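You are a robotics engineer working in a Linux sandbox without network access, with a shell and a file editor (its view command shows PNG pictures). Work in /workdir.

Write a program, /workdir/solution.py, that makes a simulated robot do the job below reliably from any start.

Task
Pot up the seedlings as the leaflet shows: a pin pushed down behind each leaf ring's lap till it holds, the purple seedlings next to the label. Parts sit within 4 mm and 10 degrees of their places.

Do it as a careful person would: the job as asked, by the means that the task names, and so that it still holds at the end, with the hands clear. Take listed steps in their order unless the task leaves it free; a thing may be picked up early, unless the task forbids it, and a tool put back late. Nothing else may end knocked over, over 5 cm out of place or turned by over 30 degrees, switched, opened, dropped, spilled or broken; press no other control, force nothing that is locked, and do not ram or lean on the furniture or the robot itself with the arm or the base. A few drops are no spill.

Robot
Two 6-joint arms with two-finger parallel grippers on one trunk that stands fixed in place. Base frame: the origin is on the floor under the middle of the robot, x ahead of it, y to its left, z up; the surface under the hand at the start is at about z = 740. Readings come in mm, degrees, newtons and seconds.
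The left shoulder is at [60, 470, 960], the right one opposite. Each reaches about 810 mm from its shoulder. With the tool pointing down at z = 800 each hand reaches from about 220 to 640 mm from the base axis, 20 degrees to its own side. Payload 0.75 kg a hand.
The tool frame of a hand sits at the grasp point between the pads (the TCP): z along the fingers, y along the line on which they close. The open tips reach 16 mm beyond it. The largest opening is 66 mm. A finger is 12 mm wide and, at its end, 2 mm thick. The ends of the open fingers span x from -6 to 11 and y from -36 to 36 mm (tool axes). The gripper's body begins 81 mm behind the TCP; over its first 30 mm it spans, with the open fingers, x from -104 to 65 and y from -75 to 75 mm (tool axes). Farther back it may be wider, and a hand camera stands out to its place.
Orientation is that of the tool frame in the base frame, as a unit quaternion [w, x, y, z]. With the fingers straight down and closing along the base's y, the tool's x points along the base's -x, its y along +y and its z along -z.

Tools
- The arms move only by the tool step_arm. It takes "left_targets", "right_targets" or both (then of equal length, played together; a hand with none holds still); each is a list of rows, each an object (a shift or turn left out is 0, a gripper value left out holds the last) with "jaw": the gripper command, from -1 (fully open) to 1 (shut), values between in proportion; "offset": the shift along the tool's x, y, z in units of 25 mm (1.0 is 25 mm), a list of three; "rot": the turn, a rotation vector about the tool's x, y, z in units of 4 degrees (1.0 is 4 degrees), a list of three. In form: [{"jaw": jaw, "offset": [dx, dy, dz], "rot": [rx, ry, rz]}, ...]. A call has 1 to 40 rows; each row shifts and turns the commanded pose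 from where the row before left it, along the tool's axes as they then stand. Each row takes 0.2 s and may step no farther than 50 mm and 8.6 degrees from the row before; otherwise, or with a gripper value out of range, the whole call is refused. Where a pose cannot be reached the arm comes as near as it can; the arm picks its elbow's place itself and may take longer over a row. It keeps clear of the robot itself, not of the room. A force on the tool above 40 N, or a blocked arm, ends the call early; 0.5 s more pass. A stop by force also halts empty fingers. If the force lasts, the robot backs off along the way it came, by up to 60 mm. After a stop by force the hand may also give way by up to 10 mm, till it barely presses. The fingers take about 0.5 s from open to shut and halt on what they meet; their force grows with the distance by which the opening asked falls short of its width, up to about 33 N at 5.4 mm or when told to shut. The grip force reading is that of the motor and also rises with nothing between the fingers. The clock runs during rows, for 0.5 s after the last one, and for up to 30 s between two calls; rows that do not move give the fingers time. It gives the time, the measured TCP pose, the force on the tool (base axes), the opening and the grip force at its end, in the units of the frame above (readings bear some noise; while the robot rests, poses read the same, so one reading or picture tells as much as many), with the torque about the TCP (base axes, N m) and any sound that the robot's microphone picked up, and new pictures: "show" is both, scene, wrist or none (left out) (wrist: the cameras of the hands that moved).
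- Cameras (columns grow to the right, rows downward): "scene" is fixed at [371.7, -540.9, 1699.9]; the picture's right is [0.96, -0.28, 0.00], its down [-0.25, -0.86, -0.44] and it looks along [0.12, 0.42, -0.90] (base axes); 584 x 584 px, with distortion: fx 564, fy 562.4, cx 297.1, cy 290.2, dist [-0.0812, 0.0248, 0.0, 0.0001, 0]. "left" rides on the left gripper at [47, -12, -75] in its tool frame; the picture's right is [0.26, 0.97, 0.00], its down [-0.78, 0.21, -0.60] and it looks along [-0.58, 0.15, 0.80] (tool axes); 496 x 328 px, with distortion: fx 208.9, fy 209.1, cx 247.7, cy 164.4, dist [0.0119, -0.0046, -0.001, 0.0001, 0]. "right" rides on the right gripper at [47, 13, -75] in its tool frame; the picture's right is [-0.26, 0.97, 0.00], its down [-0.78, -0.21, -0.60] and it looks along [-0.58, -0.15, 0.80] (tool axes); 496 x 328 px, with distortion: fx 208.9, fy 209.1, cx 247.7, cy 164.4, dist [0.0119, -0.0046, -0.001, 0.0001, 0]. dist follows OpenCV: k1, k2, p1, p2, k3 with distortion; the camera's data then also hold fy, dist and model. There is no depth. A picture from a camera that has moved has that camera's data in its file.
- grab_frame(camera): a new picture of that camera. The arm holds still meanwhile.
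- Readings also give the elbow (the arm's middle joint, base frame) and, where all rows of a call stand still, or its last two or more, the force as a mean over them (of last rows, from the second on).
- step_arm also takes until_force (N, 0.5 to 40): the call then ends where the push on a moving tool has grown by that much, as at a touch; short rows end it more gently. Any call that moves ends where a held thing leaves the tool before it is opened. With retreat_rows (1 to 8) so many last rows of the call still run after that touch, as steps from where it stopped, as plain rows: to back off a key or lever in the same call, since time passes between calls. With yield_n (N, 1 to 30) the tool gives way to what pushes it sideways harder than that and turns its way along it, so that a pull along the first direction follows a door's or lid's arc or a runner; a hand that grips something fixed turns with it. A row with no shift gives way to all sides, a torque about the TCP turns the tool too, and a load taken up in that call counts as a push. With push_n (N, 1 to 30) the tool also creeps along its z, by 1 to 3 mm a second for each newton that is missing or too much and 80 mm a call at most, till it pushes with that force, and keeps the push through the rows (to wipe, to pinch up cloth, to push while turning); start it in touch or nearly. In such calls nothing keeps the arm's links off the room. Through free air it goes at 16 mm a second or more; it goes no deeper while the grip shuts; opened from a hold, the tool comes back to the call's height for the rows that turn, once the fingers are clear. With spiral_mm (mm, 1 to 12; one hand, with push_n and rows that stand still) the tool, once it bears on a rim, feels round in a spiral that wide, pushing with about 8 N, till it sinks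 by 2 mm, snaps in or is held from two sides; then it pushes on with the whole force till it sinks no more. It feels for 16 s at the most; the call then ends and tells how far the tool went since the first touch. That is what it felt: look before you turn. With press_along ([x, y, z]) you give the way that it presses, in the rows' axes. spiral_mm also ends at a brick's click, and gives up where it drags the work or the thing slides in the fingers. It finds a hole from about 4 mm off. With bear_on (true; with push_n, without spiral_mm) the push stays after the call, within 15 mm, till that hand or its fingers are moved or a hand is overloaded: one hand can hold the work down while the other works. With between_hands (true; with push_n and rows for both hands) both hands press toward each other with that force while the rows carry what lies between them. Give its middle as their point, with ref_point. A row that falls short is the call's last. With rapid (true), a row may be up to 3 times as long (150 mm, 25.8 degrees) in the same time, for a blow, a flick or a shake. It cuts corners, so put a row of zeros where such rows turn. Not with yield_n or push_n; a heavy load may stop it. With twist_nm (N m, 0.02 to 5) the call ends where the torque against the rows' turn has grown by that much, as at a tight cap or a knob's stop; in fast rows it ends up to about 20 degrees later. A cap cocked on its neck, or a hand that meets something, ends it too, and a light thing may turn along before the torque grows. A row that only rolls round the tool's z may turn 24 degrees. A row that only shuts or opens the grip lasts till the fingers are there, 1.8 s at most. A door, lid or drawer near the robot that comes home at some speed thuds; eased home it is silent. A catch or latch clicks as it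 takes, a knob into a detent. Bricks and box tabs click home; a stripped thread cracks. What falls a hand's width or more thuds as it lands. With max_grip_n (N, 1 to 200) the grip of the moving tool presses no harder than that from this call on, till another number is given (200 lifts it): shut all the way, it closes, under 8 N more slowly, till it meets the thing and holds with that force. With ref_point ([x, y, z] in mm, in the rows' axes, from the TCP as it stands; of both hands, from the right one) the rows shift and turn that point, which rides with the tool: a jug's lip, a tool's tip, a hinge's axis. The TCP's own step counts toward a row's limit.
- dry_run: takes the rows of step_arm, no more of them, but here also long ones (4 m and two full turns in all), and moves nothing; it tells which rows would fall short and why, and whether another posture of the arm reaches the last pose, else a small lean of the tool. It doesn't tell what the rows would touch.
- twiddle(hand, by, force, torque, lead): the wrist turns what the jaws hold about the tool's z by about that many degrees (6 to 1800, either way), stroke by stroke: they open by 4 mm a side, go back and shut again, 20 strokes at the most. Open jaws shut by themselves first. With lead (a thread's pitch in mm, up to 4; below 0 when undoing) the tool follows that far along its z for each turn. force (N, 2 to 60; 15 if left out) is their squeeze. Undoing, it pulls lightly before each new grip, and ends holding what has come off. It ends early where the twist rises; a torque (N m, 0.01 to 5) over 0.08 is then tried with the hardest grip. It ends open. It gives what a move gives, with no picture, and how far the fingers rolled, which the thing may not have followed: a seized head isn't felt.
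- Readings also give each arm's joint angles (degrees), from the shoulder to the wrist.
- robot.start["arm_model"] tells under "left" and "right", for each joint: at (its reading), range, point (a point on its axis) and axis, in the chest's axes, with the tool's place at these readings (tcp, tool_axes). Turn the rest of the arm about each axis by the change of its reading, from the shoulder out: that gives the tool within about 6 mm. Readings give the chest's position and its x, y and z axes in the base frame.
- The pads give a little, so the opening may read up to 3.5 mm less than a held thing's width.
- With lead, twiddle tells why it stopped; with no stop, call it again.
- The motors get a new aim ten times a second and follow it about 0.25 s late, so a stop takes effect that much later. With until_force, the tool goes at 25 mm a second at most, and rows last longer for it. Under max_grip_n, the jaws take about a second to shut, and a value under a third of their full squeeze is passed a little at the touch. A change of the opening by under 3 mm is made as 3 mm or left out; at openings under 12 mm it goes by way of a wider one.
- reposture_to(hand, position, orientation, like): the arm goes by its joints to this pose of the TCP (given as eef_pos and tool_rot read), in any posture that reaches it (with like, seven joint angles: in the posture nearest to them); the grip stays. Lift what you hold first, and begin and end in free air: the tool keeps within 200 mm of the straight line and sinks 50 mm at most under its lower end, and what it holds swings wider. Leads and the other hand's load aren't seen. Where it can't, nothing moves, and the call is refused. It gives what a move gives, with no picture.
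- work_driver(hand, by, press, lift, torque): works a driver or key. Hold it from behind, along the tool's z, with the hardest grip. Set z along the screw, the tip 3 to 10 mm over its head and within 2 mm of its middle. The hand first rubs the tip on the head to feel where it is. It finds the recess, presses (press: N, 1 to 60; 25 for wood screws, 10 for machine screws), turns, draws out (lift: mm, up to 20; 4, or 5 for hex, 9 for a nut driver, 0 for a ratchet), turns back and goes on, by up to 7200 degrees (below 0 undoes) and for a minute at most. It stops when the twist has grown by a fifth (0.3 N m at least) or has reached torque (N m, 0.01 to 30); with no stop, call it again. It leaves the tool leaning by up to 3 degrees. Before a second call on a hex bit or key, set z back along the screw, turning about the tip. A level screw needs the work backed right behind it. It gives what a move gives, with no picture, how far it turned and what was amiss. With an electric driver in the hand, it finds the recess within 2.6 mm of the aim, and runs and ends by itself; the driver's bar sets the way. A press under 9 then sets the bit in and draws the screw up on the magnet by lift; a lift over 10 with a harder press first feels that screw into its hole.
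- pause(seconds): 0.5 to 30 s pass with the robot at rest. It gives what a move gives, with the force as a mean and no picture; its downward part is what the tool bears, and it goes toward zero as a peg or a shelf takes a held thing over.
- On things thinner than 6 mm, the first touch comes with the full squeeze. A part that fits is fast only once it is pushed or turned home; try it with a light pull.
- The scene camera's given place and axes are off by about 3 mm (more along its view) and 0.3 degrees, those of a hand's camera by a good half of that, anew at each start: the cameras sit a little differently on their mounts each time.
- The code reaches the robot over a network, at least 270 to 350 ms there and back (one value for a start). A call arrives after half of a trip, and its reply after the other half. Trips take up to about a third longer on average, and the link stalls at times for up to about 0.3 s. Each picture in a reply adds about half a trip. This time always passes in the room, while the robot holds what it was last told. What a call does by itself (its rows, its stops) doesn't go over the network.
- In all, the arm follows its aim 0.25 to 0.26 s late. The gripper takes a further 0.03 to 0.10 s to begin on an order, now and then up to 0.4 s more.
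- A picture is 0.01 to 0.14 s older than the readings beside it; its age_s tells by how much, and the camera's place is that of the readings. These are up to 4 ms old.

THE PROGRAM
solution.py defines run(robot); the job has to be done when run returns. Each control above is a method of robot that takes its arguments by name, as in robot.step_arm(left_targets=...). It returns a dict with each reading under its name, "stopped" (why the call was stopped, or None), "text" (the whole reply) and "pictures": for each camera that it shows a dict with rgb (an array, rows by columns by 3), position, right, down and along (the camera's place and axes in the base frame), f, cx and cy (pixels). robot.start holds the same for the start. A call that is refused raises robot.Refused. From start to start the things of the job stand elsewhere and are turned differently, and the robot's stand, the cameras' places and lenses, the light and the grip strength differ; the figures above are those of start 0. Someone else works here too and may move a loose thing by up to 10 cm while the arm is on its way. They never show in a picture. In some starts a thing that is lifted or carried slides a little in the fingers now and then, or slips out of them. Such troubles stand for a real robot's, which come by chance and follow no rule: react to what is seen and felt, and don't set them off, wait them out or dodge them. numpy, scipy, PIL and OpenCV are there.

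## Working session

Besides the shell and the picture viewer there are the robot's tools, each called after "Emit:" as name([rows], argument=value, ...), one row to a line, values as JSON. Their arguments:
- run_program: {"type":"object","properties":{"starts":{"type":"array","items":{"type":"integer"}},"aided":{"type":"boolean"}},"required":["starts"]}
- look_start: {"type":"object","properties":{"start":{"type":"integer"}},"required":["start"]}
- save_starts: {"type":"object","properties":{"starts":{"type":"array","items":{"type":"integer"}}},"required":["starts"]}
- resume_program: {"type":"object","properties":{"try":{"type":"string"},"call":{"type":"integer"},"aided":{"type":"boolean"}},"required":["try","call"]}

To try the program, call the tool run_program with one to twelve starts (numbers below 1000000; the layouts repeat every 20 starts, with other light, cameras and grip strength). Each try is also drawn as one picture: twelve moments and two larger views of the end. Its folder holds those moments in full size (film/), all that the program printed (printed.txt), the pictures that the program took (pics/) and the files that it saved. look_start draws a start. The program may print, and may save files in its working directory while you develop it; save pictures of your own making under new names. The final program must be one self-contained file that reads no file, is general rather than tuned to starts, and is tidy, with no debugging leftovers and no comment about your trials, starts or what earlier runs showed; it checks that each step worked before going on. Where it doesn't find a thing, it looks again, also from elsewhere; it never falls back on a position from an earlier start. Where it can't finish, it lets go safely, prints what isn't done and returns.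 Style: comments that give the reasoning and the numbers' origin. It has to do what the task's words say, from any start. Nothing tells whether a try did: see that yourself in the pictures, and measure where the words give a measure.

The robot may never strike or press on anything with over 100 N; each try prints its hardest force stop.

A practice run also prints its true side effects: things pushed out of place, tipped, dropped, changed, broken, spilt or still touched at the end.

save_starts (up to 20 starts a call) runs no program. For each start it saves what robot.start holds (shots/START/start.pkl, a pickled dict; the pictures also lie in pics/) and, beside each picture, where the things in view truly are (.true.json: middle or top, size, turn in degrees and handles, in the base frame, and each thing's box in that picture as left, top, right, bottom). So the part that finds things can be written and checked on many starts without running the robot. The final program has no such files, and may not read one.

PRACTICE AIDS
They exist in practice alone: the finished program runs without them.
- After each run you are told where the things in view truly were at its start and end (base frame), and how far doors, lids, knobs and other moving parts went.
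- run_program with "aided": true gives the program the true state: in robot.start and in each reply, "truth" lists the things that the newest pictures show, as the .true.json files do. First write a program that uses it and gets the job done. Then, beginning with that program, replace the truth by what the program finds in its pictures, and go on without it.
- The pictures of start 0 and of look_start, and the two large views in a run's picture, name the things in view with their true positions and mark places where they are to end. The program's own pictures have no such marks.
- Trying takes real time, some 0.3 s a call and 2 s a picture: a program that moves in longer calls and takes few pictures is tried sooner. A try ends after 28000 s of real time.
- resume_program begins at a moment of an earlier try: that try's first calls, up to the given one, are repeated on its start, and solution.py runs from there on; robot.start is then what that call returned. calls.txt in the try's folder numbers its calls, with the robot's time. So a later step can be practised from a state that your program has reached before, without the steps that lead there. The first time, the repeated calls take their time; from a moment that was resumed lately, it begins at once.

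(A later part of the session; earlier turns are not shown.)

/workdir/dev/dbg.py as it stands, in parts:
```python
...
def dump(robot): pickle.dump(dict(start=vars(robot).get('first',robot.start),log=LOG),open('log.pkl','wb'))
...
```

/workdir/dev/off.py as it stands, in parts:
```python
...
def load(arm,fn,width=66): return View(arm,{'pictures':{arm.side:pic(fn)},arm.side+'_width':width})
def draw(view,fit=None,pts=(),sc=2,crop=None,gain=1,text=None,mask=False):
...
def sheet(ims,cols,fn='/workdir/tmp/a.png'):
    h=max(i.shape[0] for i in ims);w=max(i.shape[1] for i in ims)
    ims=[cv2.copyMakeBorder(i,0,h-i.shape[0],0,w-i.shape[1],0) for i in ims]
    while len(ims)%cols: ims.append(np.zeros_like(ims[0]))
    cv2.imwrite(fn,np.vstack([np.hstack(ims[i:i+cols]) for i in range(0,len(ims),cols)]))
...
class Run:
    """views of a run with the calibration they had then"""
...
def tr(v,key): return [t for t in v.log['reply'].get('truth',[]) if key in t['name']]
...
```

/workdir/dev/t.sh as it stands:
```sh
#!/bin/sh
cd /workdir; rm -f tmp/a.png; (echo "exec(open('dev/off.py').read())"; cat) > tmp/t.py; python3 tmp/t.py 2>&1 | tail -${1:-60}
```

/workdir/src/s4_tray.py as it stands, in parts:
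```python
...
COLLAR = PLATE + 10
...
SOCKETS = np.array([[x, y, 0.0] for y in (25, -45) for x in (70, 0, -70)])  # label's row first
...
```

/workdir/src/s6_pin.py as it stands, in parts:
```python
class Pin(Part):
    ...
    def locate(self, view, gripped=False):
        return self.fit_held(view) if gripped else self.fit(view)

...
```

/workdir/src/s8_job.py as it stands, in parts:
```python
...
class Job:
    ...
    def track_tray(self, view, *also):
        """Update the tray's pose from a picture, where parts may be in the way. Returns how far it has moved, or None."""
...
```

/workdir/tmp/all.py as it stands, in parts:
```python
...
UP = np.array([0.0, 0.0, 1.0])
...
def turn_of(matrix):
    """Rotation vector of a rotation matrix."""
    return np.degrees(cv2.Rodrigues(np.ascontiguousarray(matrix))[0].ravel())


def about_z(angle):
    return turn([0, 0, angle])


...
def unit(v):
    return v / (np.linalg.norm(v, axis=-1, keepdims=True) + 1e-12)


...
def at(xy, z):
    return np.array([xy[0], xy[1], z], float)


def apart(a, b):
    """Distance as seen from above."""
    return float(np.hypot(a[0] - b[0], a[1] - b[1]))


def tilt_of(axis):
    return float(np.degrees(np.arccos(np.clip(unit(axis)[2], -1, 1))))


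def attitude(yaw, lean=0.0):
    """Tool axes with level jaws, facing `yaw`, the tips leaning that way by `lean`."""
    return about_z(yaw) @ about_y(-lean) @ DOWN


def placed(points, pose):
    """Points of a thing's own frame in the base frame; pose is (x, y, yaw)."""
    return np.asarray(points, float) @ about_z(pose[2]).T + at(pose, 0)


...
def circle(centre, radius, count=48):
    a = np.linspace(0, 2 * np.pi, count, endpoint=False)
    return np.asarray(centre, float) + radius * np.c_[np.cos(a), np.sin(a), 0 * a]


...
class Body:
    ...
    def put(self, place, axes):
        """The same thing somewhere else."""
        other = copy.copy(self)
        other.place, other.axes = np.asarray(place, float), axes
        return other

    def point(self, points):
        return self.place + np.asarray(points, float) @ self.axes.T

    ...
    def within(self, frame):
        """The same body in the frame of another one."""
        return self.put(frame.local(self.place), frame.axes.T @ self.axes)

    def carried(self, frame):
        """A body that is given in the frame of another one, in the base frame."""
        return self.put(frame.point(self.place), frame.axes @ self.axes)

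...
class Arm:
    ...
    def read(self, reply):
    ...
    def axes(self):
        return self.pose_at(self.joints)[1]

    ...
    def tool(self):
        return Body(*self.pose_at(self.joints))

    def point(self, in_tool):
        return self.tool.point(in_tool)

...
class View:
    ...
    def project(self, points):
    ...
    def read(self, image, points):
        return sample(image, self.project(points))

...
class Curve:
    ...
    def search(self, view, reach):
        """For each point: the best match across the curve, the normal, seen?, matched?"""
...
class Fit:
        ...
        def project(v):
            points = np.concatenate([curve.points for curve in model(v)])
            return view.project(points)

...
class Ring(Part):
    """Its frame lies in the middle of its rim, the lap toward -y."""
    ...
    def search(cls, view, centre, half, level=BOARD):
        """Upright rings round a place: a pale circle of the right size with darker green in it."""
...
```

```bash
cd /workdir; cat > dev/seg.sh <<'E'
#!/bin/sh
# dev/seg.sh run from-regex nlines [width] [exclude]
cd /workdir; grep -Ev "${5:-^  view}" runs/$1/dbg.txt | sed 's/array//g;s/np.float64//g;s/np\.//g' | awk "/$2/{f=1} f" | cut -c1-${4:-150} | head -$3
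E
chmod +x dev/seg.sh; dev/seg.sh 038_start11 '## pin 2' 27; echo; dev/seg.sh 038_start16 '## pin 1' 25
```

```text
## pin 2 t=561
 trim [-0.51 -1.23 -0.39] -> [-0.65 -0.32 -0.45] 1.7s
take ('pin', 'at', (([416.8, 204.7, 789.4]), 138.3, 0.0), 'true', ([416.0, 214.0, 768.0], -179.0, 3), 'lean 0', 'w', 1.3)
carry (([4.1, 0. , 7.4]), ([1.5, 4.7, 0.1]), 'sh 0.81', 'w', 1.3)
see_ring ((([444.9,  37.5, 787.9]), -177.9, 0.5), True_, 'tip in ring', ([ -0.6, -19.3,   7. ]))
 trim [-0.46  1.52 -9.95] -> [-0.97 -0.07 -9.63] 5.3s
  bear z 790.7 load 1.5 [-2.3  1.4  5.7] lag 0.2 F 2.6 w 1.3
 trim [ 2.32 -1.36 -5.66] -> [-0.16  0.15 -7.13] 3.4s
  bear z 787.8 load 1.8 [-1.3  0.1  2.7] lag 0.1 F 3.3 w 1.3
 trim [ 1.31 -0.07 -2.73] -> [ 0.1  -0.29 -3.25] 1.7s
  bear z 785.8 load 1.7 [0.4 0.8 0.7] lag 0.9 F 2.8 w 1.3
 trim [-0.43 -0.82 -0.71] -> [-0.12 -0.2  -0.52] 3.3s
  bear z 778.9 load 2.6 [-1.4  2.4 -6.2] lag -0.0 F 2.6 w 1.3
press (True_, False, ([-1.2,  2.2, -5.2]))
see_ring ((([444.7,  40.3, 790.3]), -177.9, 8.3), False, 'tip in ring', ([  1.7, -22. ,  -8.5]))
FAILED pin 2 the pin has missed the gap behind the lap
## pin 2 t=602
carry (([4.1, 0.9, 7.4]), ([ 0.7,  2.4, -0.1]), 'sh 0.62', 'w', 1.3)
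track_tray (1.3, ([ 376.4,   62.7, -179.9]))
track_tray (2.7, ([ 378.4,   61.3, -180. ]))
track_tray (1.0, ([ 377.5,   61.7, -180. ]))
track_tray (1.5, ([ 376.7,   62.7, -180.1]))
check TROUBLE the ring sits 15.7 mm and 7 degrees off
FAILED pin 2 the ring sits 15.7 mm and 7 degrees off
 SOUND  [[1.0, 0.0, 0.0], [0.0, 1.0, 0.0], [0.0, 0.0, 1.0]] heard: snap
 trim [-2.3   1.67 -1.97] -> [ 0.12 -0.43 -0.07] 10.2s
## ring 2 t=649

## pin 1 t=635
 trim [-0.31 -0.16 -0.33] -> [-0.31 -0.16 -0.33] 0.0s
take ('pin', 'at', (([461.6, 256.6, 788.9]), 147.4, 0.0), 'true', ([463.0, 255.0, 768.0], 178.0, 1), 'lean 0', 'w', 1.0)
carry (([3.7, 0.2, 7.4]), ([0.9, 3.8, 0.1]), 'sh 1.00', 'w', 1.0)
see_ring ((([479. ,  86.1, 788.5]), -177.9, 0.7), False_, 'tip in ring', ([  0.1, -20.8,   6.7]))
 trim [ 0.28  0.1  -9.71] -> [ 0.28  0.1  -9.71] 0.0s
  bear z 792.4 load 1.5 [-1.5  0.9  6.7] lag 2.2 F 2.4 w 1.0
 trim [ 1.52 -0.87 -6.71] -> [ 0.06  0.21 -3.79] 3.2s
  bear z 780.3 load 4.2 [-3.7  2.6 -5.4] lag 0.3 F 2.8 w 1.0
press (True_, False, ([-3.5,  2.4, -4.4]))
see_ring ((([477.8,  89.1, 790.2]), -177.9, 10.3), False, 'tip in ring', ([  3.2, -22.1,  -6.4]))
FAILED pin 1 the pin has missed the gap behind the lap
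## pin 1 t=660
carry (([3.7, 0.8, 7.4]), ([ 0.5,  1.5, -0.2]), 'sh 0.72', 'w', 1.0)
track_tray (0.9, ([ 479.7,  111. , -177.9]))
track_tray (0.6, ([ 479.5,  111. , -177.7]))
track_tray (2.2, ([ 479.9,  111.4, -178.4]))
track_tray (3.3, ([ 479.2,  110.5, -177.5]))
check TROUBLE the ring sits 16.3 mm and 6 degrees off
FAILED pin 1 the ring sits 16.3 mm and 6 degrees off
 trim [ 0.43 -0.32 -1.14] -> [ 0.43 -0.32 -1.14] 0.0s
 SOUND .0002], [0.0, 1.0, 0.0001], [-0.0002, -0.0001, 1.0]] heard: snap
## ring 1 t=698
find ('ring', None, (([468.1,  89.3, 798. ]), -177.5, 5.7), 2)
take TROUBLE the ring is not seen clearly
```

```bash
cd /workdir && dev/seg.sh 038_start13 '## ring 3' 62 140 '^  view|track_tray'; echo;  dev/seg.sh 038_start12 '## ring 0' 18 140
```

```text
## ring 3 t=263
find ('ring', None, (([555. , 348.4, 784.9]), -115.8, 1.5), 1)
 trim [-1.67  0.06 -0.05] -> [ 0.81  0.61 -0.13] 1.7s
take ('ring', 'at', (([556.1, 350.4, 782.4]), -114.7, 0.0), 'true', ([552.0, 354.0, 765.0], -113.0, 0), 'lean 0', 'w', 35.1)
 STOP left stopped in row 20 (left hand): the held thing left the tool; the commanded pose is now the [359.5  100.29 825.11] 34.8 1.3
carry (([2.7, 0.1, 0.4]), ([ 0.2, -0.2, -1. ]), 'sh 0.92', 'w', 34.8)
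carry (([2.7, 0.1, 0.4]), ([-0.7, -0.5, -0.1]), 'sh 0.85', 'w', 34.8)
 trim [ 0.23  1.87 -2.82] -> [ 0.23  1.87 -2.82] 0.0s
 trim [ 0.23  1.87 -9.82] -> [ 0.23  1.87 -9.82] 0.0s
FAILED ring 3 the ring has caught on its collar's edge
## ring 3 t=291
carry (([2.6, 0.1, 0.4]), ([ 0.3, -0.2, -0.2]), 'sh 0.92', 'w', 34.8)
carry (([2.8, 0.1, 0.1]), ([0.6, 0.3, 0.1]), 'sh 0.93', 'w', 34.8)
 trim [ 1.1  -0.34  0.27] -> [ 0.11 -0.48  0.39] 1.7s
 trim [ 0.11 -0.48 -6.61] -> [-0.44  0.66 -0.81] 3.6s
FAILED ring 3 the ring has caught on its collar's edge
## ring 3 t=308
carry (([ 6.3,  0.1, -1.1]), ([-5.5, -3.3, -1.6]), 'sh 0.88', 'w', 34.8)
carry (([ 6.3,  0. , -1.1]), ([0.2, 0.4, 0.7]), 'sh 0.96', 'w', 35.1)
 trim [-0.78  1.42  1.48] -> [0.21 0.46 1.03] 1.6s
 trim [ 0.21  0.46 -5.97] -> [-0.29  0.43  0.14] 1.7s
FAILED ring 3 the ring has caught on its collar's edge
## ring 3 t=319
carry (([10.6,  0. , -1.9]), ([-7.4, -5. , -0.6]), 'sh 0.84', 'w', 34.8)
carry (([10.5,  0. , -1.6]), ([0.1, 0.1, 0.7]), 'sh 0.95', 'w', 34.8)
 trim [1.83 1.01 1.12] -> [0.31 0.16 1.06] 4.9s
 trim [ 0.31  0.16 -5.94] -> [ 0.23 -0.17  0.95] 1.7s
FAILED ring 3 the ring has caught on its collar's edge
## ring 3 t=335
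carry (([14.6,  0.1, -1.4]), ([-8.6, -5.6, -0.5]), 'sh 0.96', 'w', 34.8)
carry (([14.5,  0.1, -1.2]), ([-0.4, -0.3,  0.2]), 'sh 0.93', 'w', 34.8)
 trim [-0.82 -0.71 -0.46] -> [ 0.05  0.01 -0.27] 1.6s
 trim [ 0.05  0.01 -7.27] -> [-0.28 -0.04  1.81] 2.0s
FAILED ring 3 the ring has caught on its collar's edge
## ring 3 t=348
carry (([17.2,  0.2, -0.4]), ([-7.1, -4.1,  0.5]), 'sh 0.92', 'w', 34.8)
carry TROUBLE the left arm stopped: out of reach
FAILED ring 3 the left arm stopped: out of reach

## ring 0 t=146
find ('ring', None, (([447.7, 403. , 783.2]), -84.2, 0.6), 4)
 trim [0.54 0.41 0.02] -> [0.54 0.41 0.02] 0.0s
 STOP left stopped in row 5 (left hand): the held thing left the tool; the commanded pose is now the  [451.04 404.   782.87] 34.8 2.2
take ('ring', 'at', (([448.9, 402.8, 782.8]), -83.8, 0.0), 'true', ([451.0, 393.0, 765.0], -85.0, 0), 'lean 0', 'w', 34.8)
carry (([ 3.1, -0.1,  0. ]), ([ 0.9, -0.6, -0.4]), 'sh 0.96', 'w', 34.8)
track_tray (None, ([ 435.9,  111.7, -178.8]))
track_tray (None, ([ 435.9,  111.7, -178.8]))
 trim [ 0.17 -0.71 -0.08] -> [ 0.02  0.5  -0.72] 5.0s
carry TROUBLE the ring can't be taken to its place as it is held
FAILED ring 0 the ring can't be taken to its place as it is held
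## ring 0 t=206
find ('ring', None, (([448.9, 402.8, 782.8]), -83.8, 0.0), 4)
 trim [-0.26 -0.16  0.3 ] -> [-0.26 -0.16  0.3 ] 0.0s
 STOP left stopped in row 4 (left hand): the held thing left the tool; the commanded pose is now the  [452.74 404.96 783.  ] 35.0 2.0
take ('ring', 'at', (([449.6, 402.6, 782.7]), -84.1, 0.0), 'true', ([451.0, 392.0, 765.0], -84.0, 0), 'lean 8', 'w', 35.0)
carry (([ 4.4, -0.2, -0.5]), ([ 0.7,  0.1, -1.9]), 'sh 0.88', 'w', 35.0)
track_tray (1.3, ([517.1,  51.7, 178.5]))
```

```bash
cd /workdir && cat > tmp/ringbias.py <<'E'
rows=[]
for name in ['034_start%d'%s for s in range(1,7)]+['037_start%d'%s for s in range(7,11)]+['038_start%d'%s for s in range(11,17)]:
    R=Run(name);L=R.log
    txt=open(f'runs/{name}/dbg.txt').read().split('\n');tray={};cur=None;held={}
    for ln in txt:
        m=re.match(r'  view (\d+)',ln)
        if m: cur=int(m.group(1))
        if ln.startswith('track_tray') and 'None' not in ln: tray[cur]=np.array(eval(re.search(r'\[.*\]',ln).group(0)))
    for n,l in enumerate(L[:-1]):
        if 'carry/hover' in l['tag'] and 'seat_ring' in L[n+1]['tag'] and 'take' not in L[n+1]['tag'] and n in tray and 33<l['reply']['left_width']<37:
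            v=R[n];g=Ring(Ring.IN_HAND,attitude(125,0).T).carried(v.tool)
            T=tr(v,'tray');P=[t for t in tr(v,'ring') if apart(t['centre'],g.place)<15]
            if not T or not P: continue
            g=g.put(g.place,about_z(P[0]['yaw'])).locate(v,True)
            if not g: continue
            tp=np.r_[T[0]['centre'][:2],T[0]['yaw']];S=placed(SOCKETS,tp);k=np.argmin([apart(s,g.place) for s in S])
            true=np.array(P[0]['centre'][:2])-placed([0,-2.5,0],(0,0,P[0]['yaw']))[:2]-S[k][:2]
            est=((g.foot+g.place)/2-placed(SOCKETS[k],tray[n]))[:2]
            f=unit(v.tool.axes[:2,0]);A=np.array([f,[f[1],-f[0]]])
            nxt=R[n+1];after=[t for t in tr(nxt,'ring') if apart(t['centre'],g.place)<15]
            tl=after[0]['tilt'] if after else -1
            t2=A@(np.array(after[0]['centre'][:2])-placed([0,-2.5,0],(0,0,after[0]['yaw']))[:2]-S[k][:2]) if after else [0,0]
            rows.append([int(name[:3]),int(name[9:]),n,k,*(A@(true-est)),*(A@(g.foot-g.place)[:2]),P[0]['tilt'],tl,after[0]['centre'][2] if after else 0,*t2,tilt_of(-v.tool.axes[:,2])])
r=np.array(rows);pickle.dump(r,open('tmp/rb.pkl','wb'))
print(len(r),'true-est mean',r[:,4:6].mean(0),'sd',r[:,4:6].std(0),'foot-top',r[:,6:8].mean(0),r[:,6:8].std(0))
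for k in range(6): print(k,r[r[:,3]==k,4:8].mean(0))
print('run start view sock | true-est x y | foot-top x y | tilt before after z | true offset after x y | lean')
print(r[(r[:,0]==38)].round(1))
E
dev/t.sh 80 < tmp/ringbias.py
```

```text
105 true-est mean [-0.11  0.45] sd [0.56 0.46] foot-top [ 0.03 -0.08] [0.24 0.18]
0 [-0.01  0.5   0.1  -0.04]
1 [-0.07  0.53  0.04 -0.04]
2 [-0.26  0.47  0.04 -0.07]
3 [ 0.01  0.41  0.   -0.11]
4 [-0.27  0.35 -0.08 -0.11]
5 [-0.11  0.41  0.05 -0.14]
run start view sock | true-est x y | foot-top x y | tilt before after z | true offset after x y | lean
[[ 38.   11.   34.    0.    0.1   0.5   0.   -0.2   1.    0.  772.    0.3   0.8   0.3]
 [ 38.   11.   39.    1.    0.2   0.5   0.4   0.    0.    5.  775.    1.5   0.5   0.6]
 [ 38.   11.   44.    2.    0.2  -0.6   0.4   0.1   0.    1.  774.   -1.3  -0.7   0.5]
 [ 38.   11.   49.    3.   -0.3  -0.1  -0.1  -0.2   1.    0.  775.   -0.1  -0.3   0.2]
 [ 38.   11.   56.    4.   -0.5   0.7  -0.3  -0.1   1.    6.  776.    1.4   0.6   0.6]
 [ 38.   11.   61.    5.   -0.6   1.2   0.1  -0.1   0.   10.  775.    0.3   0.1   0.5]
 [ 38.   12.   31.    0.    0.3   0.7  -0.1   0.    1.    1.  776.   -0.3   0.6   8.3]
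 [ 38.   12.   36.    1.    0.7   0.9   0.    0.2   0.    4.  774.    0.    0.9  21.7]
 [ 38.   13.   25.    0.    0.    0.7   0.    0.    0.    7.  774.    0.7   0.6   0.3]
 [ 38.   13.   30.    1.   -0.9   0.8   0.4  -0.    0.    2.  772.   -0.3   1.3   1.9]
 [ 38.   13.   35.    2.   -0.6   0.2   0.    0.1   0.    0.  775.   -1.5   0.5  15.8]
 [ 38.   13.   40.    3.    0.1   1.8  -0.5   0.1   1.    0.  784.   -1.2  -0.1   0.5]
 [ 38.   13.   43.    3.   -0.    1.    0.4   0.1   0.    7.  775.    0.5   1.1   0.6]
 [ 38.   13.   46.    3.    0.2   1.    0.3  -0.1   0.   10.  775.    0.5   1.    6.4]
 [ 38.   13.   49.    3.   -0.7   1.    0.1   0.    0.   10.  774.    1.9   0.7  15.3]
 [ 38.   13.   52.    3.    1.3  -0.2  -0.3   0.    0.    7.  773.    1.    0.2  25.1]
 [ 38.   14.   25.    0.    0.4  -0.3  -0.1  -0.1   1.    1.  774.    0.   -0.5   0.6]
 [ 38.   14.   30.    1.   -0.1  -0.3   0.2   0.1   0.    2.  774.   -0.7   0.2   0.6]
 [ 38.   14.   35.    2.   -0.3  -0.3   0.   -0.    0.    8.  775.    1.3   0.4   6.1]
 [ 38.   14.   46.    2.   -0.8   0.3   0.1   0.    0.    0.  778.   -0.1   0.6   5.6]
 [ 38.   14.   49.    2.   -0.2   0.6  -0.2  -0.1   1.    4.  776.    0.7   1.2   6.2]
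 [ 38.   14.   56.    3.    0.4  -0.4  -0.3  -0.1   1.    1.  774.    0.7   0.2   1.1]
 [ 38.   14.   61.    4.    0.    0.1  -0.2  -0.2   1.    4.  773.   -0.3  -0.4   1.1]
 [ 38.   14.   67.    5.   -0.2   0.4  -0.1  -0.3   1.    5.  778.    0.9  -0.8   0.2]
 [ 38.   14.   70.    5.   -0.5  -0.   -0.2   0.1   1.    4.  775.    1.2   0.6   4.2]
 [ 38.   15.   25.    0.   -0.    0.6   0.   -0.1   0.    0.  774.   -0.7   0.9   0.2]
 [ 38.   15.   30.    1.   -0.5   0.5  -0.3  -0.3   0.    7.  775.    0.5   1.8   0.8]
 [ 38.   15.   33.    1.   -0.5   0.8  -0.5  -0.3   1.    3.  776.   -0.3   1.3   7. ]
 [ 38.   15.   38.    2.   -0.6   1.3  -0.3  -0.5   0.    2.  773.    0.1   1.6   4. ]
 [ 38.   15.   43.    3.   -1.2   0.2  -0.4  -0.1   1.    7.  776.   -0.4   0.5   0.2]
 [ 38.   15.   46.    3.   -0.3  -0.    0.3  -0.2   0.    5.  776.   -0.3   0.5   7.4]
 [ 38.   15.   54.    4.    0.2   0.3  -0.2  -0.2   0.    0.  774.    0.7  -0.    0.3]
 [ 38.   15.   59.    5.   -0.4   0.4   0.2  -0.3   0.    2.  772.   -0.3   0.6   0.4]
 [ 38.   16.   27.    0.    1.1   0.    0.4  -0.2   1.    5.  772.    2.9   1.    0.4]
 [ 38.   16.   32.    1.    0.8  -0.7  -0.2   0.7   1.    5.  773.    1.2  -1.2   0.6]
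 [ 38.   16.   37.    2.   -0.2   0.4   0.4   0.1   0.    7.  776.   -0.4  -1.2  15.6]
 [ 38.   16.   43.    2.    0.5  -0.4   0.   -0.4   1.    1.  775.    0.5  -0.7  16. ]
 [ 38.   16.   48.    3.    1.3   0.6  -0.2  -0.4   1.    0.  774.    1.8   0.8   0.7]
 [ 38.   16.   53.    4.    0.7   0.2  -0.3  -0.    1.    2.  775.    0.7  -0.    0.7]
 [ 38.   16.   58.    5.    0.3   0.6  -0.   -0.3   1.    9.  775.    0.5   1.2   4. ]
 [ 38.   16.   64.    5.   -0.4   0.5   0.2  -0.1   1.    9.  775.    0.2  -0.2   4.1]
 [ 38.   16.   70.    5.   -0.3   0.3  -0.3  -0.4   1.    1.  774.   -0.3   0.6   4.7]]
```

```bash
cd /workdir && dev/t.sh 40 <<'E'
# things that changed place while no hand was near them
for name in ['034_start%d'%s for s in range(1,7)]+['037_start%d'%s for s in range(7,11)]+['038_start%d'%s for s in range(11,17)]:
    R=Run(name);last=None;out=[]
    for n,l in enumerate(R.log):
        T=[t for t in l['reply'].get('truth',[]) if 'tray' in t['name']]
        if T:
            if last and apart(last[1],T[0]['centre'])>6 and 'seat_tray' not in l['tag'] and 'fetch' not in l['tag']: out.append(('tray',last[0],round(l['reply']['time']),last[1],T[0]['centre']))
            last=(round(l['reply']['time']),T[0]['centre'])
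    txt=open(f'runs/{name}/dbg.txt').read()
    print(name,out,re.findall(r'FAILED (\w+ \d) the \w+ is no longer (\w+)',txt))
E
```

```text
034_start1 [] []
034_start2 [] []
034_start3 [] []
034_start4 [] []
034_start5 [] []
034_start6 [] []
037_start7 [] []
037_start8 [] []
037_start9 [] []
037_start10 [] []
038_start11 [] []
038_start12 [('tray', 156, 174, [432.0, 101.0, 757.0], [510.0, 40.0, 757.0])] []
038_start13 [] []
038_start14 [] [('ring 2', 'in'), ('ring 3', 'where')]
038_start15 [] []
038_start16 [] []
```

```bash
cd /workdir && dev/t.sh 80 <<'E'
r=pickle.load(open('tmp/rb.pkl','rb'));Rs={};ims=[];out=[]
for row in r[r[:,0]==38]:
    name='038_start%d'%row[1];R=Rs.setdefault(name,Run(name));n=int(row[2]);k=int(row[3])
    if row[-1]>9: continue
    a,b=R[n],R[n+1]
    txt=open(f'runs/{name}/dbg.txt').read();tray=np.array(eval(re.search(r'view %d .*?track_tray[^\[]*(\[.*?\])'%n,txt,re.S).group(1)))
    g=Ring(a.tool.point(Ring.IN_HAND),about_z(tray[2])).locate(a,True)
    if not g: continue
    h=g.within(a.tool);pred=h.carried(b.tool);s=pred.locate(b,True)
    if not s: continue
    sock=placed(SOCKETS[k],tray);d=(pred.foot-at(sock,COLLAR))@b.tool.axes
    spin=turn_of(s.axes@pred.axes.T)@b.tool.axes
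    out.append([row[1],n,k,*d,*spin,*((s.place-pred.place)@b.tool.axes),row[9],b.width])
    if len(ims)<8 and (row[9]>6 or len(ims)<1):
        u=b.project(s.place-15*UP).astype(int);u=np.maximum(u,(70,70));ims.append(draw(b,None,[circle(at(sock,COLLAR),20.25,36)],2.6,(u[0]-70,u[1]-70,u[0]+70,u[1]+80),gain=1.3,text='%d %d tilt %d'%(row[1],n+1,row[9])))
o=np.array(out);print('start view sock | aimed foot-socket xyz | spin xyz | shift xyz | true tilt w');print(o[np.argsort(o[:,3])].round(1));sheet(ims,4)
E
```

```text
start view sock | aimed foot-socket xyz | spin xyz | shift xyz | true tilt w
[[15.  33.   1.  -1.3  0.9  3.4 -0.3 -2.4  0.1  2.2 -0.1 -1.2  3.  34.9]
 [13.  40.   3.  -1.3 -1.2 -5.9  0.2  0.3  0.2  0.  -0.  -0.1  0.  34.8]
 [15.  46.   3.  -1.1  0.2  2.6 -0.3 -4.  -0.6  2.1 -0.  -1.   5.  34.9]
 [13.  46.   3.  -0.9 -0.1  4.1 -0.2 -8.6 -0.9  4.3 -0.  -0.9 10.  34.8]
 [12.  31.   0.  -0.9 -0.   2.7  0.4  0.4 -0.9  0.1  0.2 -0.   1.  35. ]
 [13.  25.   0.  -0.8  0.2  4.8  0.  -5.4 -1.4  3.1  0.  -1.3  7.  35.1]
 [13.  43.   3.  -0.7  0.1  3.2  0.1 -5.9 -2.   3.6 -0.  -1.3  7.  34.8]
 [14.  30.   1.  -0.7  0.2  3.9  0.  -1.4 -0.1  1.1  0.1 -0.4  2.  35.1]
 [16.  64.   5.  -0.6 -0.4  3.7 -0.  -7.2 -2.4  3.3  0.  -1.2  9.  35. ]
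 [16.  53.   4.  -0.5 -0.4  3.6 -1.  -0.4 -0.4  0.5 -0.1 -0.6  2.  34.8]
 [11.  44.   2.  -0.4 -0.1  3.8 -0.4 -0.5  0.   0.  -0.   0.2  1.  34.8]
 [15.  25.   0.  -0.2  0.1  4.1 -0.5  0.6 -0.3  0.   0.  -0.1  0.  34.9]
 [14.  61.   4.  -0.2 -0.4  5.   0.4 -3.8 -0.9  1.5  0.1 -0.4  4.  35.9]
 [11.  61.   5.  -0.1 -0.6  3.7 -0.8 -8.9 -1.5  4.  -0.1 -1.4 10.  34.8]
 [14.  25.   0.  -0.  -0.5  4.1 -0.2  0.   0.  -0.1  0.1  0.1  1.  35.1]
 [16.  58.   5.  -0.   0.3  4.9 -0.5 -7.6 -1.4  3.   0.  -1.9  9.  34.8]
 [14.  46.   2.   0.  -0.  -0.2 -0.2  0.3 -0.1 -0.   0.1  0.1  0.  34.8]
 [11.  49.   3.   0.  -0.2  3.6 -0.1  0.1 -0.3 -0.1  0.1  0.1  0.  34.8]
 [16.  70.   5.   0.  -0.1  4.1 -0.3 -0.5 -0.3  0.3  0.1 -0.   1.  35. ]
 [15.  43.   3.   0.2  0.2  3.  -0.3 -6.1 -1.7  2.6 -0.  -1.7  7.  34.9]
 [15.  54.   4.   0.2 -0.6  3.8 -0.4  0.7 -0.1 -0.1  0.1  0.   0.  34.9]
 [15.  30.   1.   0.2  0.2  4.6 -1.4 -6.1 -1.3  3.  -0.3 -1.6  7.  34.9]
 [14.  70.   5.   0.2  0.5  3.7 -0.1 -2.9 -0.8  1.7 -0.  -0.9  4.  35.1]
 [11.  39.   1.   0.3 -0.7  3.7 -0.2 -4.6 -1.   2.6  0.  -0.7  5.  34.8]
 [11.  56.   4.   0.4  0.   2.2  0.2 -5.6 -0.8  2.9  0.1 -1.1  6.  34.8]
 [14.  67.   5.   0.5  0.1  1.3 -0.1 -3.9 -1.3  2.2 -0.  -1.3  5.  34.8]
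 [11.  34.   0.   0.5  0.3  5.8 -0.5 -0.1  0.  -0.1  0.   0.3  0.  34.8]
 [15.  59.   5.   0.5 -0.1  6.1 -0.4 -1.5 -0.3  0.2  0.1  0.2  2.  35.1]
 [16.  32.   1.   0.5 -0.8  5.9  1.  -3.6  1.   0.8  0.1 -0.4  5.  35. ]
 [14.  49.   2.   0.6  0.5  2.9  0.1 -4.1 -1.1  2.1  0.  -1.2  4.  34.8]
 [16.  27.   0.   0.7  0.7  5.9 -0.1 -4.8 -0.8  2.3  0.  -0.8  5.  35. ]
 [16.  48.   3.   0.8  0.3  4.2  0.1  0.2 -0.1 -0.   0.   0.   0.  35. ]
 [14.  56.   3.   1.   0.7  3.6 -0.  -0.1 -0.1 -0.1  0.1  0.2  1.  34.6]
 [13.  30.   1.   1.  -0.1  5.4 -0.6 -1.9 -1.7 -0.1 -0.   0.2  2.  35.1]
 [15.  38.   2.   1.2  0.1  5.3 -0.5 -1.1 -1.1  0.  -0.  -0.4  2.  35.1]
 [14.  35.   2.   1.3  0.3  3.8 -0.6 -7.6 -1.8  2.9 -0.2 -1.2  8.  35.1]]
```

View /workdir/tmp/a.png

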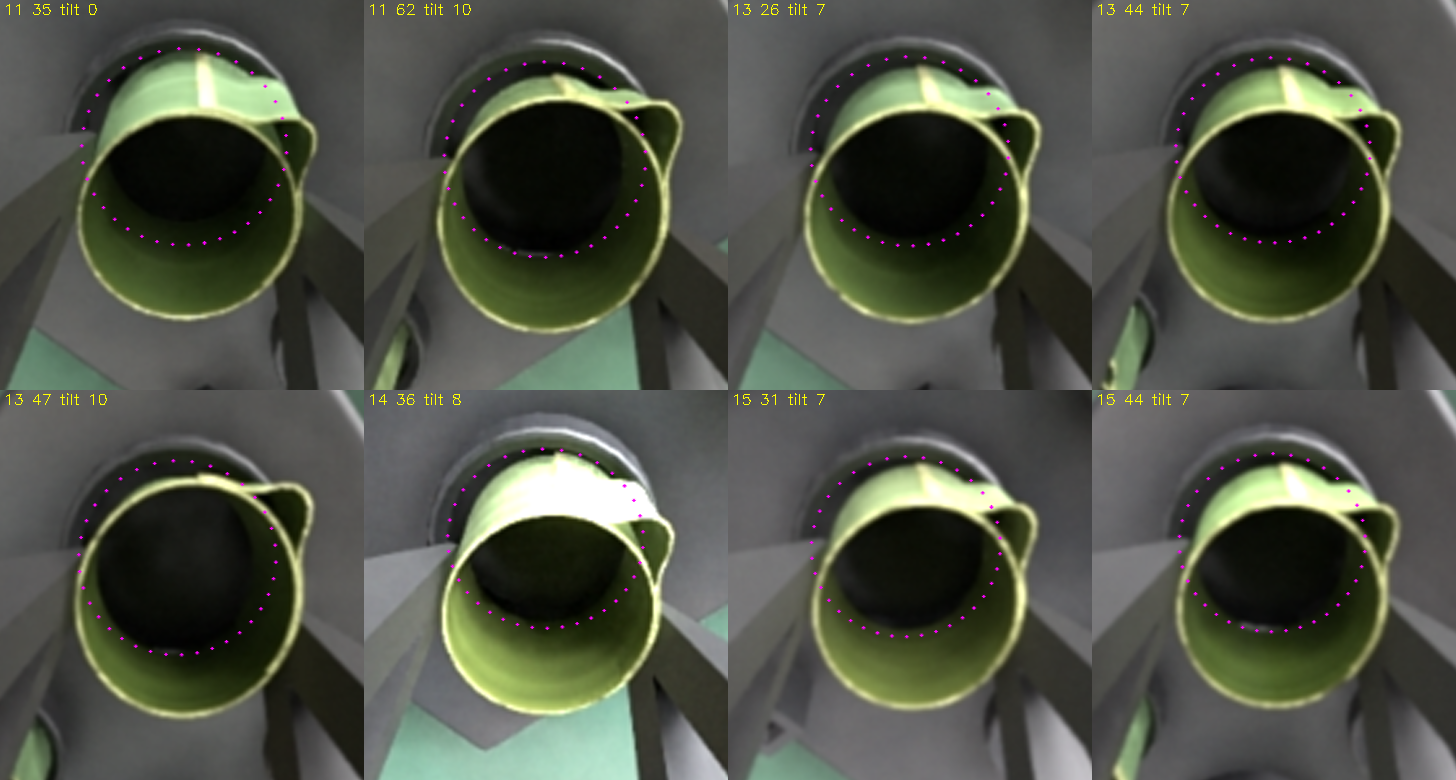

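```bash
cd /workdir && wc src/*.py && cat src/s8_job.py
```

```text
  147   494  4239 src/s1_base.py
  322  2123 16645 src/s2_arm.py
  265  1649 12995 src/s3_view.py
  156  1241  8828 src/s4_tray.py
  135  1034  7477 src/s5_ring.py
   65   529  3866 src/s6_pin.py
  142  1094  8119 src/s7_plant.py
  210  1301 10642 src/s8_job.py
  333  2077 17804 src/s9_steps.py
 1775 11542 90615 total
# ---------------------------------------------------------------------------
# The job
# ---------------------------------------------------------------------------
CLEAR = 870.0  # from this height of the TCP the empty fingers clear leaves, label and card
WORK_YAW = -180.0  # the tray's label side toward the right arm, its front toward the left
PINCH = np.array([3.0, 0.0, 8.0])  # middle of the pads' lower part, in the tool frame


def view_pose(arm, target, facing, lean, height):
    """A hand pose whose camera sees the target above the fingers, where nothing hides it."""
    axes = attitude(facing, lean)
    eye_height = height + (axes @ arm.mount)[2]
    eye = at(target - heading(facing) * (eye_height - target[2]) * np.tan(np.radians(lean + 16)), eye_height)
    return arm.within_reach(eye - axes @ arm.mount, axes), axes


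def look_at(arm, target, twist=0.0, lean=5.0, height=900.0):
    """Take a picture of a place; `twist` turns the hand away from the arm's own direction."""
    target = np.asarray(target, float)
    clear = max(CLEAR, arm.held.CARRY if arm.held else 0)
    return arm.travel(*view_pose(arm, target, arm.facing(target) + twist, lean, height), clear, look=True)


def holds(arm, places, lean):
    """The ways to hold a part with that lean, in the hand's frame, that leave the arm room at all its places."""
    part = places[0]
    for facing in part.FACINGS:
        held = part.put(part.IN_HAND, attitude(facing, lean).T)
        if all(arm.slack(*place.raised(up).hand_pose(held)) > 0 for place in places for up in (0, 50)):
            yield held


def plan_grip(arm, *places):
    """The most upright of those holds."""
    held = next((held for lean in range(0, places[0].MOST_LEAN + 1, 2) for held in holds(arm, places, lean)), None)
    if held is None:
        raise Trouble(f"the {places[0].NAME} is out of the {arm.side} arm's reach")
    return held


def ring_seat(socket):
    """Where a ring belongs in the tray's frame: its lap faces the front."""
    return Ring(SOCKETS[socket] + (SEAT + Ring.HEIGHT) * UP, np.eye(3))


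def seedling_seat(socket):
    return Seedling(SOCKETS[socket] + (SEAT + Seedling.HEIGHT) * UP, np.eye(3), "purple" if socket < 3 else "green", True)


def park(arm):
    arm.travel(arm.shoulder + [250, 0, 10], DOWN, 930)


class Job:
    def __init__(self, robot):
        self.left, self.right = Arm(robot, "left"), Arm(robot, "right")
        self.tray = self.mat = None
        self.ready = False  # whether the tray is within reach
        self.seated = {}  # what sits in the tray, by kind and socket, in the tray's frame
        self.loose = []  # parts that were seen elsewhere
        self.board = BOARD  # height of the rings' and pins' board as the left arm reads it
        self.board_pose, self.holder = None, 0  # that board, and the holder whose pin is next

    # -- getting one's bearings --

    def find_tray(self, arm, rough=False):
        """Look for the tray from high up, from one place after another."""
        middle = np.array([470.0, 40.0, PLATE]) if self.tray is None else at(self.tray, PLATE)
        for dx, dy, twist in (0, 0, 0), (0, 0, 40), (-70, 70, -40), (-70, -70, 0), (60, 70, 20), (60, -70, -20):
            view = look_at(arm, middle + [dx, dy, 0], twist, 12, 970)
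            fit = search_tray(view, rough)
            if fit:
                return view, fit
        raise Trouble("the tray is not seen")

    def get_bearings(self, arm):
        """Calibrate an arm and its camera on the tray. Returns the pictures taken."""
        side = np.sign(arm.shoulder[1])
        for _ in range(3):
            view, fit = self.find_tray(arm, rough=True)
            tray = fit.values[:3]
            # Each joint's offset shows only if the views differ in that joint.
            views = [view] + [look_at(arm, at(tray, PLATE), side * twist, lean, height) for twist, lean, height in (
                (-55, 15, 900), (-20, 30, 880), (0, 0, 870), (35, 15, 870), (75, 25, 900), (60, 0, 930))]
            boards = [look_at(arm, at(tray + [-40, side * reach, 0], PLATE), twist, 0, 960)
                      for reach, twist in ((200, 0), (330, 0))]
            calibrate_mount(arm, views + boards)
            for _ in range(2):  # the second round starts from better guesses
                sightings = []
                for view in views:
                    view.correct()
                    fit = fit_tray(view, tray, rough=True) or search_tray(view, rough=True)
                    if fit:
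                        fit.values[2] = tray[2] + wrap(fit.values[2] - tray[2])
                        sightings.append((view, fit))
                        tray, misses = calibrate(arm, sightings)
            if len(sightings) >= 5 and np.sort(misses)[-2] < 6:
                self.tray = tray
                for view in views + boards:
                    view.correct()
                return views + boards
        raise Trouble(f"the {arm.side} camera's pictures of the tray do not agree")

    def track_tray(self, view, *also):
        """Update the tray's pose from a picture, where parts may be in the way. Returns how far it has moved, or None."""
        view, parts = copy.copy(view), [*map(self.on_tray, (*self.seated.values(), *also)), *self.loose]
        for hides_rims in True, False:  # the rings hide the collars, but their rims serve as well
            unhidden, view.free = view.free, view.free.copy()
            for part in parts:
                if isinstance(part, Ring) != hides_rims:
                    part.hide(view)
        rims = [Curve(ring.point(Ring.RIM), view.light, "line", 5, unhidden)
                for ring in self.seated.values() if isinstance(ring, Ring)]
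        fit = fit_tray(view, self.tray, marks=rims) or search_tray(view)
        if not fit:
            return None
        before, self.tray = self.tray, fit.values[:3]
        return float(np.linalg.norm(corners(self.tray) - corners(before), axis=1).max())

    def on_tray(self, body):
        """A body that is given in the tray's frame, in the base frame."""
        return body.carried(Body(at(self.tray, 0), about_z(self.tray[2])))

    def in_tray(self, body):
        return body.within(Body(at(self.tray, 0), about_z(self.tray[2])))

    def over_tray(self, points, margin=0):
        return (np.abs(self.in_tray(Body(points, np.eye(3))).place)[..., :2] < TRAY_HALF + margin).all(-1)

    def see_tray(self, arm):
        """Go and look at the whole tray. Returns how far it has moved."""
        moved = self.track_tray(look_at(arm, at(self.tray, PLATE), 0, 10, 930))
        if moved is None:
            self.tray, moved = self.find_tray(arm)[1].values[:3], np.inf
        return moved

    # -- step 1: the tray --

    def work_place(self):
        """Where on the mat the left hand reaches all collars, and the right one the slot, most upright."""
        middles, outline = self.mat.places(90), corners((0, 0, WORK_YAW))
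        edge = np.concatenate([np.linspace(a, b, 8) for a, b in zip(outline, np.roll(outline, 1, 0))])
        # Beside its near corner on the right, a seedling must have room to be passed from hand to hand.
        passing = placed([90, TRAY_HALF[1] + 24, 0], (0, 0, WORK_YAW))
        middles = middles[(self.mat.room(middles[:, None] + edge).min(1) > 10) & (self.mat.room(middles + passing) > 36)]
        if not len(middles):
            raise Trouble("there is no room for the tray on the mat")
        sockets = middles[:, None] + placed(SOCKETS, (0, 0, WORK_YAW))
        left = self.left.lean_for(sockets, self.left.facing(middles.mean(0))).max(1)
        right = self.right.lean_for(middles + placed(SLOT, (0, 0, WORK_YAW)), WORK_YAW + 270)
        # Pins want an upright hand more than the label does.
        effort = np.maximum(left, (right - 12) / 2) + 0.01 * middles[:, 0]
        return np.r_[middles[effort.argmin(), :2], WORK_YAW]

    def drag_tray(self, goals):
        """Slide the tray through some poses, a finger hooked into each of two neighbouring collars.

        A single round collar would twist in the fingers.
        """
        arm = self.left

        def hand_path(between, facing, lean, rows_each):
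            poses = [self.tray]
            for goal in goals:
                change = np.r_[(goal - poses[-1])[:2], wrap(goal[2] - poses[-1][2])]
                rows = rows_each * max(np.linalg.norm(change[:2]) / 10, abs(change[2]) / 3)
                poses += list(poses[-1] + np.outer(eased(rows), change))
            turned = [attitude(pose[2] + facing, lean) for pose in poses]
            return [(at(placed(between, pose), PLATE + 3) - axes @ TIP, axes) for pose, axes in zip(poses, turned)]

        pairs = [((SOCKETS[a] + SOCKETS[b]) / 2, bearing(SOCKETS[a] - SOCKETS[b]) + side)
                 for a, b in ((1, 4), (4, 5), (1, 2), (3, 4), (0, 1), (2, 5)) for side in (90, -90)]
        plan = next(((*pair, lean) for lean in range(0, 40, 4) for pair in pairs
                     if all(arm.slack(*pose) > 1 for pose in hand_path(*pair, lean, 0.1))), None)
        if plan is None:
            raise Trouble("the tray is out of reach")
        place, axes = hand_path(*plan, 0)[0]
        moved = self.track_tray(arm.travel(place + 55 * UP, axes, CLEAR, look=True))
        if moved is None or moved > 15:
            return
        path = hand_path(*plan, 1)
        arm.move(*path[0], step=8)
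        try:
            arm.jaws(0, 20, 8)
            if abs(arm.width - 31) < 4:  # the collars' bores are 30 mm apart
                arm.follow([arm.joints_for(*pose) for pose in path[1:]], free=False)
                self.tray = goals[-1]
        finally:
            arm.jaws(OPEN)

    def seat_tray(self, _):
        """Bring the tray within reach. It is turned where the mat has most room."""
        if self.mat:
            self.see_tray(self.left)
        else:
            views = self.get_bearings(self.right)
            park(self.right)
            self.mat = Mat(self.get_bearings(self.left) + views, self.tray)
        goal = self.work_place()
        roomy = self.mat.places(min(self.mat.room_map.max() - 3, np.hypot(*TRAY_HALF) + 18))
        middle = roomy[np.linalg.norm(roomy[:, :2] - goal[:2], axis=1).argmin(), :2]
        for _ in range(8):
            twist = abs(wrap(goal[2] - self.tray[2]))
            if twist < 7 and apart(goal, self.tray) < 16:
                self.ready = True
                return
            self.drag_tray([goal] if twist < 15 else [np.r_[middle, self.tray[2]], np.r_[middle, goal[2]]])
            self.see_tray(self.left)
        raise Trouble("the tray does not follow the hand")
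```

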